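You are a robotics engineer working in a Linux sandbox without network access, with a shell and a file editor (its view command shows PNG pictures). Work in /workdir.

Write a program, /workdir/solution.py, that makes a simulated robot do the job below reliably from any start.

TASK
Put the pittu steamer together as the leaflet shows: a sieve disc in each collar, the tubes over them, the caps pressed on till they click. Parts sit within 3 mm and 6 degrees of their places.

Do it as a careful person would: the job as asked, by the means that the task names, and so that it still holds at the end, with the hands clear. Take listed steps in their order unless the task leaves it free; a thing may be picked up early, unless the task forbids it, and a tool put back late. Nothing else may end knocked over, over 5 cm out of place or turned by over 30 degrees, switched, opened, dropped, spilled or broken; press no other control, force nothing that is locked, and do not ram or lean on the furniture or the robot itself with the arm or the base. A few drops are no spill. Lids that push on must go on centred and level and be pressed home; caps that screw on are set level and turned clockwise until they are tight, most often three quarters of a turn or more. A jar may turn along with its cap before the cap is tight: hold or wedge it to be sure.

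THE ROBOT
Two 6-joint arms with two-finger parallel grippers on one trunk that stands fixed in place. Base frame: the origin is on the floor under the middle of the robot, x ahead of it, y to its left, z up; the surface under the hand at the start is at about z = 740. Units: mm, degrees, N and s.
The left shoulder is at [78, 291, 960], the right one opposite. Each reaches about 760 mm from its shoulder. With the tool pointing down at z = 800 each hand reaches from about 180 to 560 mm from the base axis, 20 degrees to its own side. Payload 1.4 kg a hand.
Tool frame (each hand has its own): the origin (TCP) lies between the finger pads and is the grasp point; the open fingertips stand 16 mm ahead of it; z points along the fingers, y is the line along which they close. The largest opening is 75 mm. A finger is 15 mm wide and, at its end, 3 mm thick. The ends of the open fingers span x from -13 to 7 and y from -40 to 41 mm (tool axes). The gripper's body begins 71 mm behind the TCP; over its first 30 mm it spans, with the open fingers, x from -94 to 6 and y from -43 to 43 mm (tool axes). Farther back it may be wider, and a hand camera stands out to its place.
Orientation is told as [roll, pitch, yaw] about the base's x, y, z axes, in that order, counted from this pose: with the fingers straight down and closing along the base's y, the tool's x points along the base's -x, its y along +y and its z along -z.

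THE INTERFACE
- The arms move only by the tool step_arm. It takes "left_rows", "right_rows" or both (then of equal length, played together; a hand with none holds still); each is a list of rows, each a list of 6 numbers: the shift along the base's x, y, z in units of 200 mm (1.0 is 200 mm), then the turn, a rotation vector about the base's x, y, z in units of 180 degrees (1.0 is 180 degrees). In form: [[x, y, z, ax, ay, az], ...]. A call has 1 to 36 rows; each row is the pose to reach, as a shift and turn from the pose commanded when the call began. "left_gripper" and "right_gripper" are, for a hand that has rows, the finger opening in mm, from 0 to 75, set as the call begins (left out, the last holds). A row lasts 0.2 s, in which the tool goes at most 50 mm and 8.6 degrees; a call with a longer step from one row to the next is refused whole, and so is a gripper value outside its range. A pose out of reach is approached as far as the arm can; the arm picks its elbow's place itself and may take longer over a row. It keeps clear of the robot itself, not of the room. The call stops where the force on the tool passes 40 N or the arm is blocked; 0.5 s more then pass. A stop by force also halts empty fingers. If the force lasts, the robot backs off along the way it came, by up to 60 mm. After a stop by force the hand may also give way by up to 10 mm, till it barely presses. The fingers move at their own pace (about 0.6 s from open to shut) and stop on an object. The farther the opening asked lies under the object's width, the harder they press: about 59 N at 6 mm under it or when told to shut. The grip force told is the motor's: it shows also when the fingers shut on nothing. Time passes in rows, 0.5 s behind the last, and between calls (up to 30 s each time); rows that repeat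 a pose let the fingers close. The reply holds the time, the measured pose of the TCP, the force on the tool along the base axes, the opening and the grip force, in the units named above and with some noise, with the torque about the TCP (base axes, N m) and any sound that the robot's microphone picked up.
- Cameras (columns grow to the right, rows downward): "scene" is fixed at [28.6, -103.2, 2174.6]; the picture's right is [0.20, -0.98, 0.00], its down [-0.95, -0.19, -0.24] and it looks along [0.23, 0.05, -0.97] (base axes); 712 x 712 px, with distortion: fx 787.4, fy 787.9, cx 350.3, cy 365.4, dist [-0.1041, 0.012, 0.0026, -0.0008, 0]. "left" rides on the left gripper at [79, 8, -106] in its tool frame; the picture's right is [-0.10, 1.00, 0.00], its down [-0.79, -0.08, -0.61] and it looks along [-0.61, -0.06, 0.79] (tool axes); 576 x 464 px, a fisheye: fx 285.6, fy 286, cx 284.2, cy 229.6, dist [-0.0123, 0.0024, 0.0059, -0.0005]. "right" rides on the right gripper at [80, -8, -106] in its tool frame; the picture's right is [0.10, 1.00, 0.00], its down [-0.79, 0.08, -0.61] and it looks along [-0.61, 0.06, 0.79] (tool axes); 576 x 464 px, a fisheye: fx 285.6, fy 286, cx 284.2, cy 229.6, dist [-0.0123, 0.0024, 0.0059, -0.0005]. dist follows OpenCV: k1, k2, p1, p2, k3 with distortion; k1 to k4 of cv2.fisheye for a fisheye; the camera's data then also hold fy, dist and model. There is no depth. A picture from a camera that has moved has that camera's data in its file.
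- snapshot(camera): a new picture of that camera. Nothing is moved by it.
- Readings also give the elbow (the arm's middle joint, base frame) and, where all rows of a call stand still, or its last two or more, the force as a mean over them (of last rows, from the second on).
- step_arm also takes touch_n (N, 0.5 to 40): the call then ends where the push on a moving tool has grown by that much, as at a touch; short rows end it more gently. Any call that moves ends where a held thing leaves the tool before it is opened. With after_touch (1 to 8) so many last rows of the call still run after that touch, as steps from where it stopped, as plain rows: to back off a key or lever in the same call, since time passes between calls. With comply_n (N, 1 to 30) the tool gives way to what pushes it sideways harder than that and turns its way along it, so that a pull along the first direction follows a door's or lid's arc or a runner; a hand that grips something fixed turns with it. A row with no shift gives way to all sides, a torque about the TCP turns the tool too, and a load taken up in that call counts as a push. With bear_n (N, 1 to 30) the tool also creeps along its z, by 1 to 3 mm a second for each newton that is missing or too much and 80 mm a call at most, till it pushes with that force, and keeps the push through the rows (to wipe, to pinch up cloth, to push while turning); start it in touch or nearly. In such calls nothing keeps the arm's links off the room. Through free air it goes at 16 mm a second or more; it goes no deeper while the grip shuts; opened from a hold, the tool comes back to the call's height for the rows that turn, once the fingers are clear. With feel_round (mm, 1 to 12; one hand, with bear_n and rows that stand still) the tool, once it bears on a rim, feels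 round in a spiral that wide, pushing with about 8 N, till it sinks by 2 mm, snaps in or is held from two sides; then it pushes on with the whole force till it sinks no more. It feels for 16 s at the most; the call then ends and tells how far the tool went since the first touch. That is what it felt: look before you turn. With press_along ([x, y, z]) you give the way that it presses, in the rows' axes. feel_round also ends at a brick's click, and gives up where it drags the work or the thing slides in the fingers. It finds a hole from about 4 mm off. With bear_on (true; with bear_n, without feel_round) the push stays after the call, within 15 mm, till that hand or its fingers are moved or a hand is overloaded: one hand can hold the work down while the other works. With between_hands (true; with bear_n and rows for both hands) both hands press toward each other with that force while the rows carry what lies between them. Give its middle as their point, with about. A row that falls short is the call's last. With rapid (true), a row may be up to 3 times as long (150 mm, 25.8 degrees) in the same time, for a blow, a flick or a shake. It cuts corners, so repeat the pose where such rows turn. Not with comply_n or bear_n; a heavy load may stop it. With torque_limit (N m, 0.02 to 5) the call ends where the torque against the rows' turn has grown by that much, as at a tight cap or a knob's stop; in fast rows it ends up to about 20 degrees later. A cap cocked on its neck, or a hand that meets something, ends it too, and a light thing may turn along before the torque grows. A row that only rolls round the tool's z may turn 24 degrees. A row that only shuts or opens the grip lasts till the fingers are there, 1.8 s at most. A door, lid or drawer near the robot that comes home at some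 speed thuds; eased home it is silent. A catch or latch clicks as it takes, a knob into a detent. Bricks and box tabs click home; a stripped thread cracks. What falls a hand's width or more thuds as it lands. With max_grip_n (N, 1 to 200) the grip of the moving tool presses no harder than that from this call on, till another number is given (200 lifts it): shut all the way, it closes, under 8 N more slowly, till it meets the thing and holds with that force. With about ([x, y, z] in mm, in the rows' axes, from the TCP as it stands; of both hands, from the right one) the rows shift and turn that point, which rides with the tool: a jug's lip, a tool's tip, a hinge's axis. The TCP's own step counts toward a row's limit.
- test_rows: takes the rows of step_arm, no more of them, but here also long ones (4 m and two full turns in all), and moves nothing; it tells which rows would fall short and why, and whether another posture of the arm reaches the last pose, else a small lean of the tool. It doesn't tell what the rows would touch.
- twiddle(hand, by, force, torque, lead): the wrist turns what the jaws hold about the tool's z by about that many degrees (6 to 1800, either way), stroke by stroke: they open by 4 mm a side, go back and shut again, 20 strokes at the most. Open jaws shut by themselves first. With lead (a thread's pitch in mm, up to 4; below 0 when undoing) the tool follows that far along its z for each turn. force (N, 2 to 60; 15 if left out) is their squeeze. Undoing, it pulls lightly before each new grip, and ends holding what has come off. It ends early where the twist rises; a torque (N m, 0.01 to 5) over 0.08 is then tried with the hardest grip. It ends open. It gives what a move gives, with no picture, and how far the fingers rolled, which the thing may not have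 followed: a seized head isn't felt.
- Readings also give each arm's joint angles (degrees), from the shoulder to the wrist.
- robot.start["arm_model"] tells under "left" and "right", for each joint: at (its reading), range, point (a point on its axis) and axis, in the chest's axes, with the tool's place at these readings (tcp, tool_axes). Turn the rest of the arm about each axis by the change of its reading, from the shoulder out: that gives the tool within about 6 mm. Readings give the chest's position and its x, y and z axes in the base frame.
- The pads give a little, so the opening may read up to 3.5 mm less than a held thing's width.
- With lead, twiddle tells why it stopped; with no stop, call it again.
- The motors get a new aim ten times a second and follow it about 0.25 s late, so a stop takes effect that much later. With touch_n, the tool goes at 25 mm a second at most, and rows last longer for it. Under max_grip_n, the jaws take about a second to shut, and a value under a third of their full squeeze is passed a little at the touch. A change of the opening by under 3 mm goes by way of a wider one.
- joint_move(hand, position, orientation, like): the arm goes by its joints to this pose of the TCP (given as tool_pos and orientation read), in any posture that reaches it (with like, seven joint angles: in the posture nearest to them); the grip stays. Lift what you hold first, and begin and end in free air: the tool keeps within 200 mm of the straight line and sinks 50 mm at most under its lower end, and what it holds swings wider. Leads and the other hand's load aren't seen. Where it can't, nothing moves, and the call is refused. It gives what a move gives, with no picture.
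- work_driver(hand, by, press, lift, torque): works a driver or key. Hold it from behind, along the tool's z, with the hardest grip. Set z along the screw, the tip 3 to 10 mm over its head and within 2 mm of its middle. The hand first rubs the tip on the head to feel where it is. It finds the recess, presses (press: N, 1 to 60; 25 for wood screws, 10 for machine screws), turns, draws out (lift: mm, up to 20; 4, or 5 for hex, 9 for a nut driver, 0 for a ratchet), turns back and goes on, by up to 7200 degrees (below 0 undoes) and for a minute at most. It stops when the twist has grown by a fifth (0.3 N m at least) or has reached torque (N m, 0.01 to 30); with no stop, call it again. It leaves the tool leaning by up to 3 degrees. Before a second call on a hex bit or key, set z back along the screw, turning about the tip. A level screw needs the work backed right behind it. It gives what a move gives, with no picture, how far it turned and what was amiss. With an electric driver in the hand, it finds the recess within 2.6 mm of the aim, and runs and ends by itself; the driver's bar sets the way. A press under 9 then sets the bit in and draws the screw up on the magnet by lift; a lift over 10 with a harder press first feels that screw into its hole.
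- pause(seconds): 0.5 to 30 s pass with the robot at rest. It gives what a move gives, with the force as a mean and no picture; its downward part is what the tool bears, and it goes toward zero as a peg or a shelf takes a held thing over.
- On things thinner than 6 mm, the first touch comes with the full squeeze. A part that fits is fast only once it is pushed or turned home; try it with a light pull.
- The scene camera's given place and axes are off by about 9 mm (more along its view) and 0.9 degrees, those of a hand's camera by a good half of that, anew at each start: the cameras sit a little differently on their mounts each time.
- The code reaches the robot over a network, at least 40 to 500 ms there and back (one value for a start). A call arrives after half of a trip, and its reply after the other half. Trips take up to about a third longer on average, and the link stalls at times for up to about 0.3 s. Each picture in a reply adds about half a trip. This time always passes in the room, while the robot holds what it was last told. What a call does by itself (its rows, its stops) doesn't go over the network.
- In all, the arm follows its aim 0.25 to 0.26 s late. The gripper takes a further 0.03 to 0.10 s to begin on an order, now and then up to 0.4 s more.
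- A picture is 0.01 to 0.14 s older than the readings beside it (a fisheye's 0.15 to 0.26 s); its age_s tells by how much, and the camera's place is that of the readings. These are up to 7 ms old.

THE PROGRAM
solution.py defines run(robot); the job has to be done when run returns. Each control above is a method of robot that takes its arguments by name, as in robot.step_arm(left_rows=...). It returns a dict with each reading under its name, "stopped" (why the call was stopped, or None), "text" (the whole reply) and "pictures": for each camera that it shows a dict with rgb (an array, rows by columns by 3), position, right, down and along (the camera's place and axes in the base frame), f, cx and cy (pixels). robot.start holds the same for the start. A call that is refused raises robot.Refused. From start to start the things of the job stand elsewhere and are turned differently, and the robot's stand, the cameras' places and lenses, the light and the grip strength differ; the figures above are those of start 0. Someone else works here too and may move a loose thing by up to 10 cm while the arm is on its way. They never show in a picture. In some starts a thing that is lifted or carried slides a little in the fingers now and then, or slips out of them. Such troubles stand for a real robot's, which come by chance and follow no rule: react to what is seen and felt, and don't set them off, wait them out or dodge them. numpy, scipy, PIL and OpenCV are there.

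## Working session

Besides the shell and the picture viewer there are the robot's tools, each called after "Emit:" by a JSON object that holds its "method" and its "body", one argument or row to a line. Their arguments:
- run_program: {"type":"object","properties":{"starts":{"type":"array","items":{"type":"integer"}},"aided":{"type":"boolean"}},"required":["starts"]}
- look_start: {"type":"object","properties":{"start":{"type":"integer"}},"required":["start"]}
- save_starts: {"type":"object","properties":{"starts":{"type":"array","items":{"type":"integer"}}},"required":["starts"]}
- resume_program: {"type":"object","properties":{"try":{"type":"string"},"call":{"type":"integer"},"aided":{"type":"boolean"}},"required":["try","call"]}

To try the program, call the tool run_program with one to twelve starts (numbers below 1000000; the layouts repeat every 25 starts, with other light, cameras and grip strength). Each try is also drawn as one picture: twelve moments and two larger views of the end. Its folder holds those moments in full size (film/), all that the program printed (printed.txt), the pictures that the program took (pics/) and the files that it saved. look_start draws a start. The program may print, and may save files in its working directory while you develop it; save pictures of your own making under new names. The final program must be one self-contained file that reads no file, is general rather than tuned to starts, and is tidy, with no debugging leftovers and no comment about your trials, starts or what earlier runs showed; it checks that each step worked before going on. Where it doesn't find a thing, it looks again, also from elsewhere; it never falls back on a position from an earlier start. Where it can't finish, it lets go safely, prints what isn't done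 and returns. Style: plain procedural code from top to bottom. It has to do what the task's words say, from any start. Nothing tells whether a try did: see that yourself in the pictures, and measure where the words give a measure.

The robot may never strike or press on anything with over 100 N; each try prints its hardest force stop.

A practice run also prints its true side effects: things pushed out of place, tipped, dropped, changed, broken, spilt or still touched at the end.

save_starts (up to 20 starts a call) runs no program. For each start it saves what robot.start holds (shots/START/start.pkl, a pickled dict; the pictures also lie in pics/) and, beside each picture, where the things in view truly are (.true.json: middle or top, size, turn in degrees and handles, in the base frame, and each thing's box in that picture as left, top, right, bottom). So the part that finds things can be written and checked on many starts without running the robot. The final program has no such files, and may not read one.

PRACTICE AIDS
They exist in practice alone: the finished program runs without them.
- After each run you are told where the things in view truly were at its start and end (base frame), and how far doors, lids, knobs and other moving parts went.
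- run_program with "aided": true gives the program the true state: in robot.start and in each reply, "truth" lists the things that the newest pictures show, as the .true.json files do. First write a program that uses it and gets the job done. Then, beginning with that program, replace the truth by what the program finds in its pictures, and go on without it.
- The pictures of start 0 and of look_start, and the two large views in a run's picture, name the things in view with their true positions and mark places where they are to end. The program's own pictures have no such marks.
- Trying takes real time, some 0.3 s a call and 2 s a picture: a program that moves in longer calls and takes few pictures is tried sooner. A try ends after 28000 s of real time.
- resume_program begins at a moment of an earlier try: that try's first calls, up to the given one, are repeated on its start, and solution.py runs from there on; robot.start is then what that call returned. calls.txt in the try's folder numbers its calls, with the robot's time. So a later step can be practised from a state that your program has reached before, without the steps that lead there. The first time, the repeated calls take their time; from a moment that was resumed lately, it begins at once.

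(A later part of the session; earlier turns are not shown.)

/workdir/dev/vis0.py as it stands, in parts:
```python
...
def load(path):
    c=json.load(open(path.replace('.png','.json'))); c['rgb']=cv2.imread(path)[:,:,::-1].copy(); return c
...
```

View /tmp/a.png

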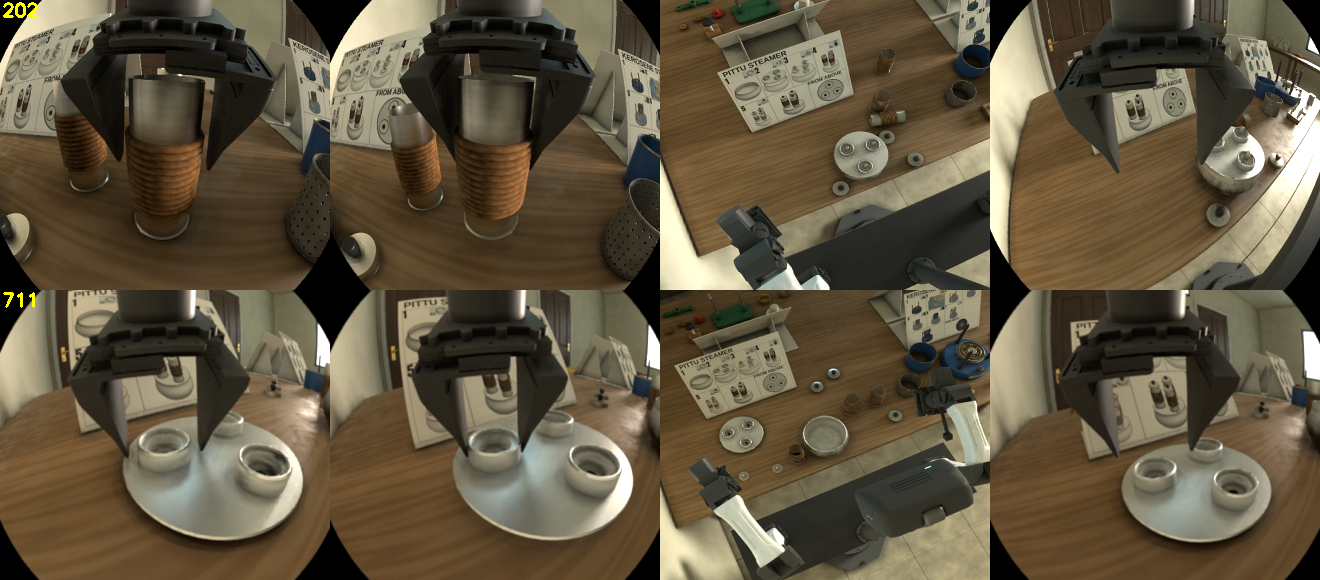

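```bash
cd /workdir; cat > dev/j2.py <<'E'
import glob,json,cv2,numpy as np,os
P={'033_start1100':(447,10),'033_start1202':(405,-21),'033_start1508':(401,-19),'033_start1711':(405,-46),'033_start2117':(398,-74),'033_start2218':(447,34),'033_start2321':(398,3),'031_start857':(507,-12),'031_start885':(470,0)}
rows=[]
for d,p in P.items():
    c=json.load(open(f'runs/{d}/pics/000_scene.json'))
    v=np.array([*p,860.])-c['position']; z=v@c['along']; x,y=v@c['right']/z,v@c['down']/z
    r2=x*x+y*y; k=1+c['dist'][0]*r2+c['dist'][1]*r2*r2
    u,w=c['cx']+c['f']*x*k,c['cy']+c['f']*y*k; h=int(c['f']*110/z)
    fs=sorted(glob.glob(f'runs/{d}/pics/*_scene.png'),key=lambda f:int(os.path.basename(f).split('_')[0]))
    fs=fs[-12:-5] if '1202' not in d else fs[-14:-7]
    ims=[]
    for f in fs:
        im=cv2.resize(cv2.getRectSubPix(cv2.imread(f),(2*h,2*h),(float(u),float(w))),(190,190),interpolation=cv2.INTER_CUBIC)
        ims.append(np.clip(im*(220/np.percentile(im,99)),0,255).astype(np.uint8))
    cv2.putText(ims[0],d.split('start')[1],(2,16),0,0.6,(0,255,255),2); rows.append(np.hstack(ims))
cv2.imwrite('/tmp/b.png',np.vstack(rows))
E
python dev/j2.py
```

```text
(no output)
```

View /tmp/b.png

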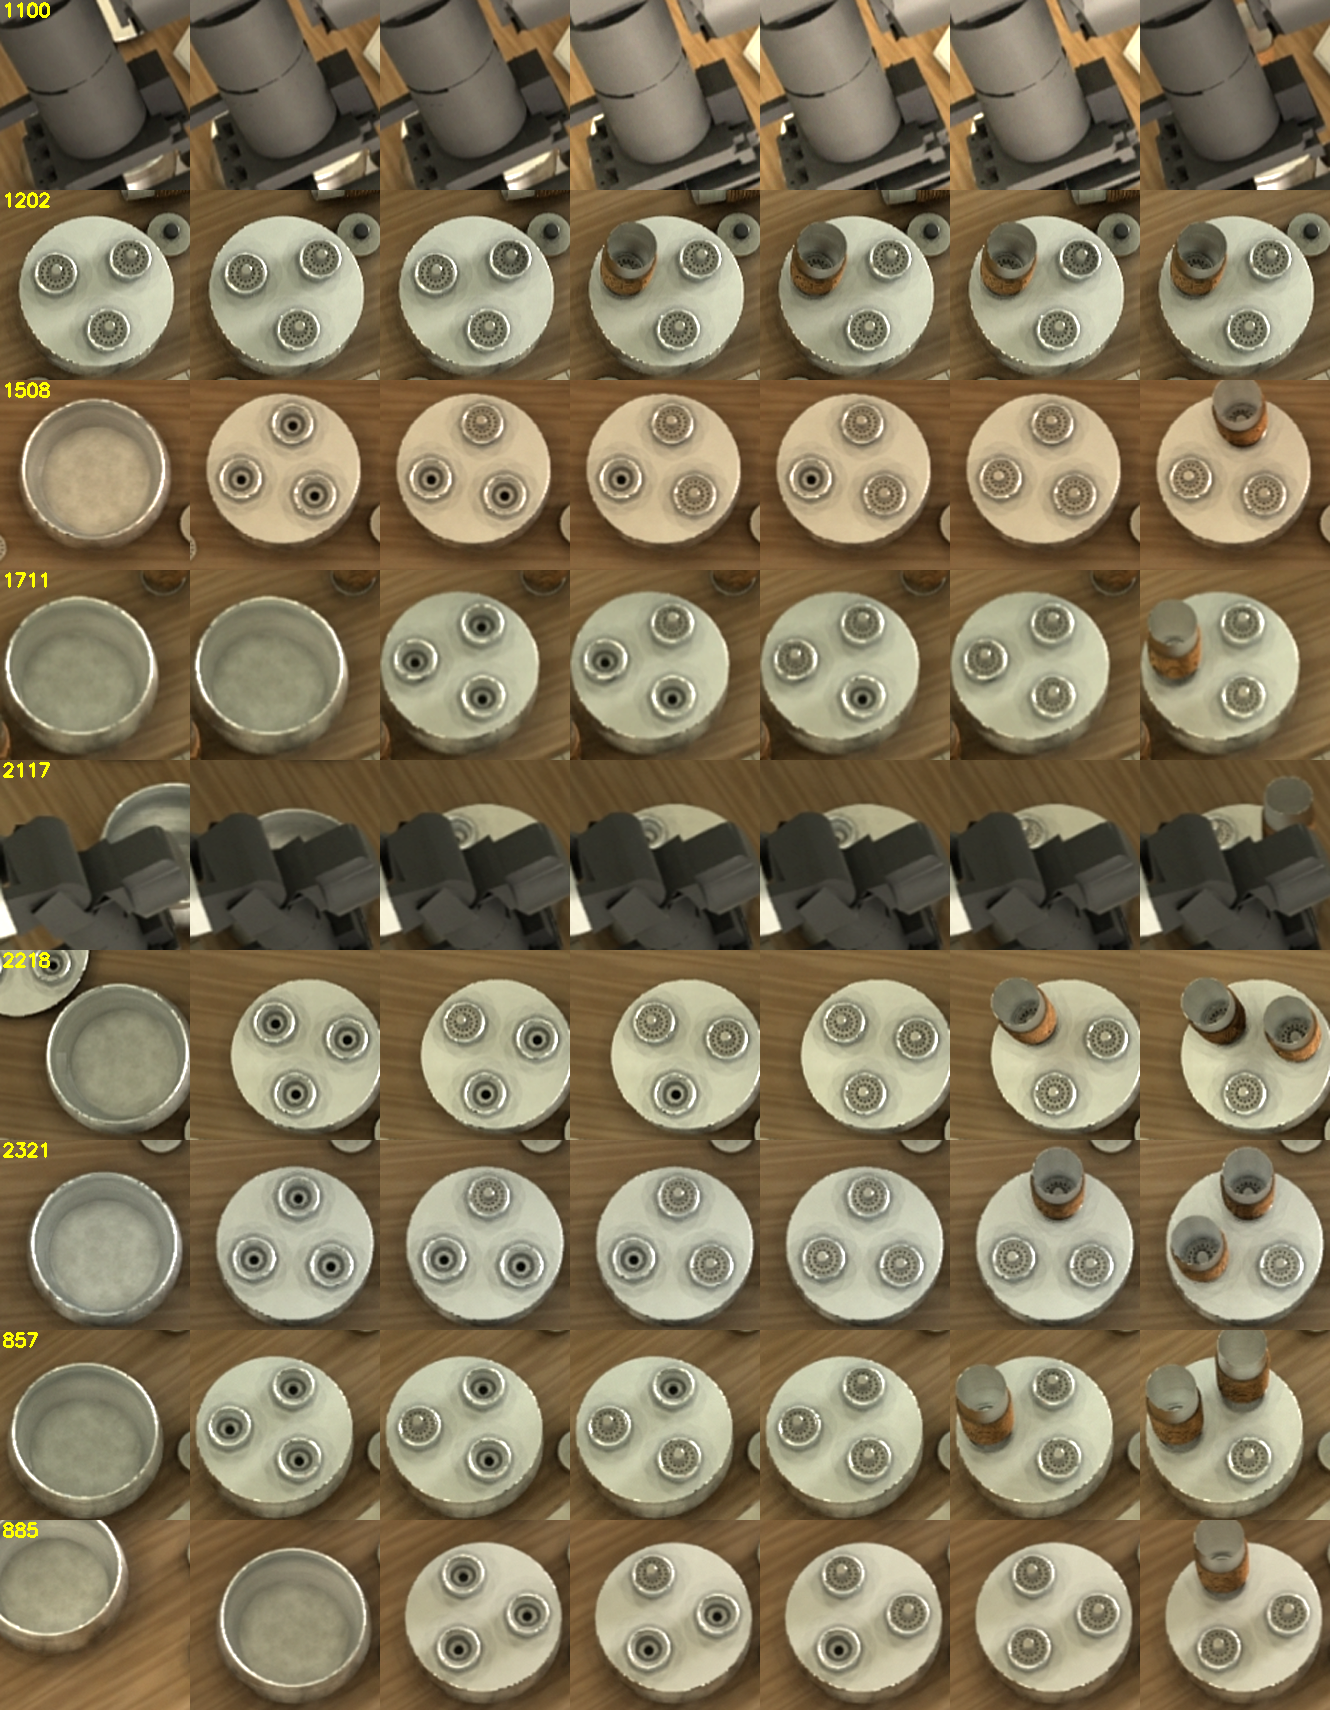

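```bash
cd /workdir; cat > dev/j3.py <<'E'
import glob,cv2,numpy as np,os
key=lambda f:int(os.path.basename(f).split('_')[0])
rows=[]
for d in ('033_start1100','033_start2117'):
    fs=sorted([f for f in glob.glob(f'runs/{d}/pics/*.png') if 'scene' not in f],key=key)
    ims=[]
    for f in fs[-42:-27]:
        im=cv2.resize(cv2.imread(f)[::-1,::-1][130:430,120:460],(272,240)); cv2.putText(im,d[-4:]+' '+str(key(f)),(2,16),0,0.6,(0,255,255),2); ims.append(im)
    rows+=[np.hstack(ims[i:i+5]) for i in (0,5,10)]
cv2.imwrite('/tmp/b.png',np.clip(np.vstack(rows)*1.25,0,255).astype(np.uint8))
fs=sorted(glob.glob('runs/033_start1202/pics/*_scene.png'),key=key)
fs=[f for f in fs if key(f)<186][-1:]+[f for f in fs if key(f)>=186]
ims=[]
for f in fs[:15]:
    im=cv2.resize(cv2.imread(f)[90:510,280:700],(280,280)); cv2.putText(im,str(key(f)),(2,16),0,0.6,(0,255,255),2); ims.append(im)
ims+=[ims[0]*0]*(15-len(ims))
cv2.imwrite('/tmp/c.png',np.clip(np.vstack([np.hstack(ims[i:i+5]) for i in (0,5,10)])*1.4,0,255).astype(np.uint8))
E
python dev/j3.py; cmp solution.py versions/v031_final.py && cmp solution.py runs/033_start2321/solution.py && echo "final file is the tested one"
```

```text
final file is the tested one
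```

View /tmp/b.png

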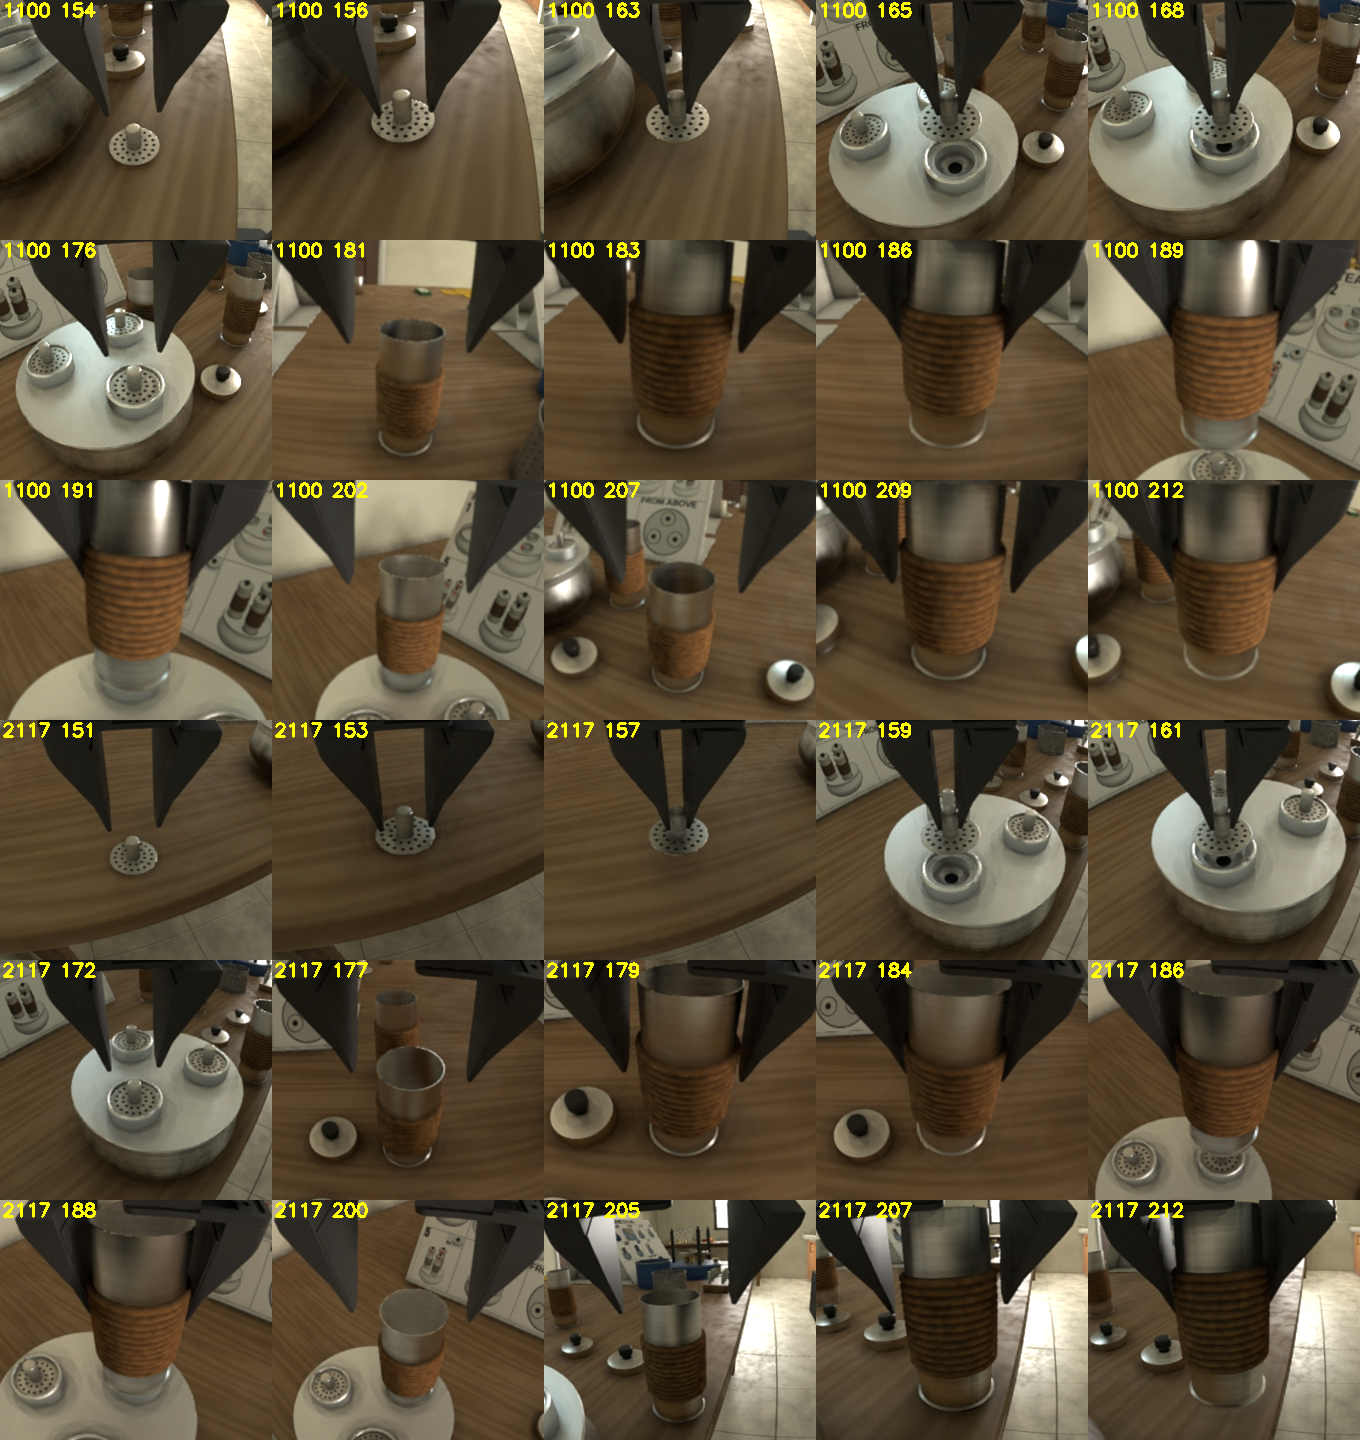

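View /tmp/c.png

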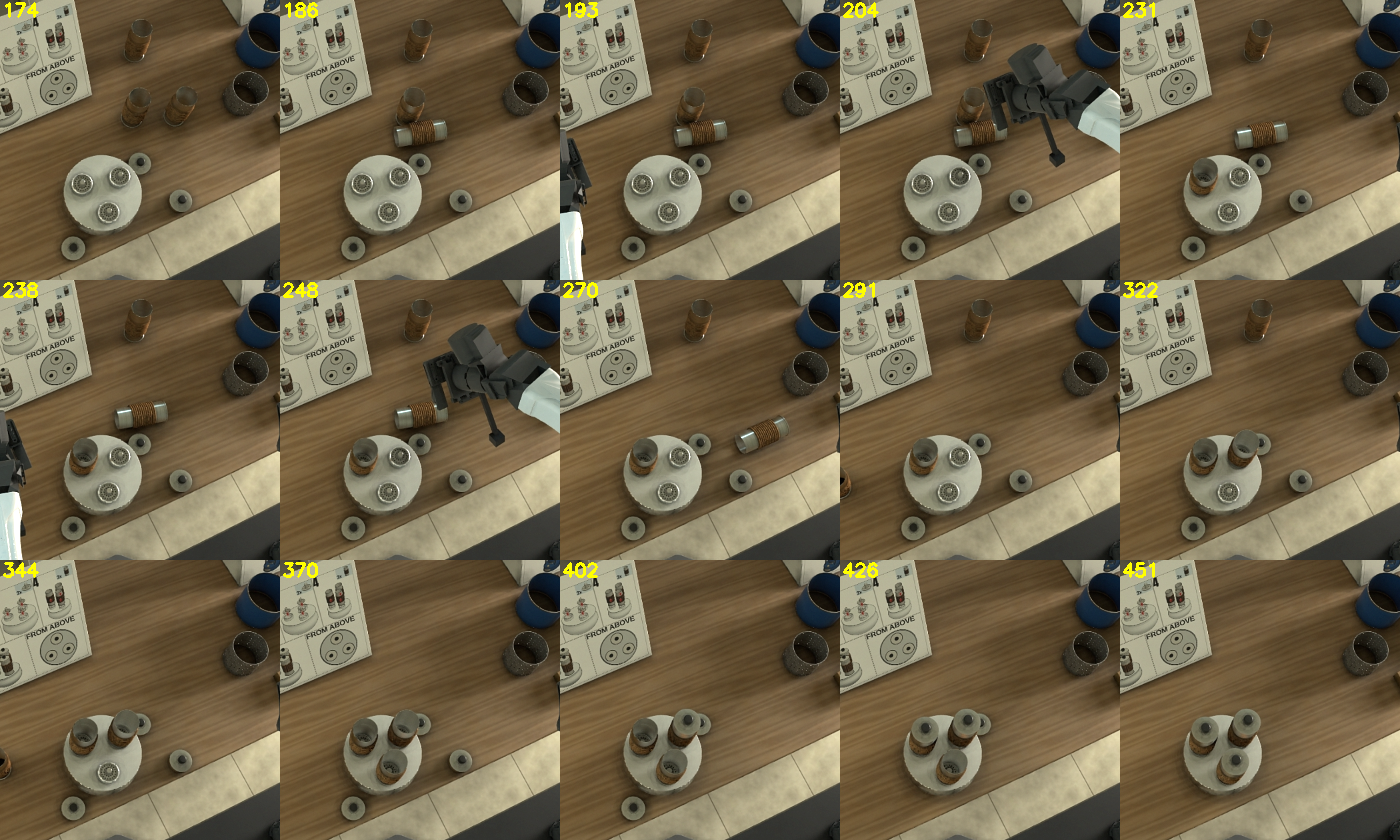

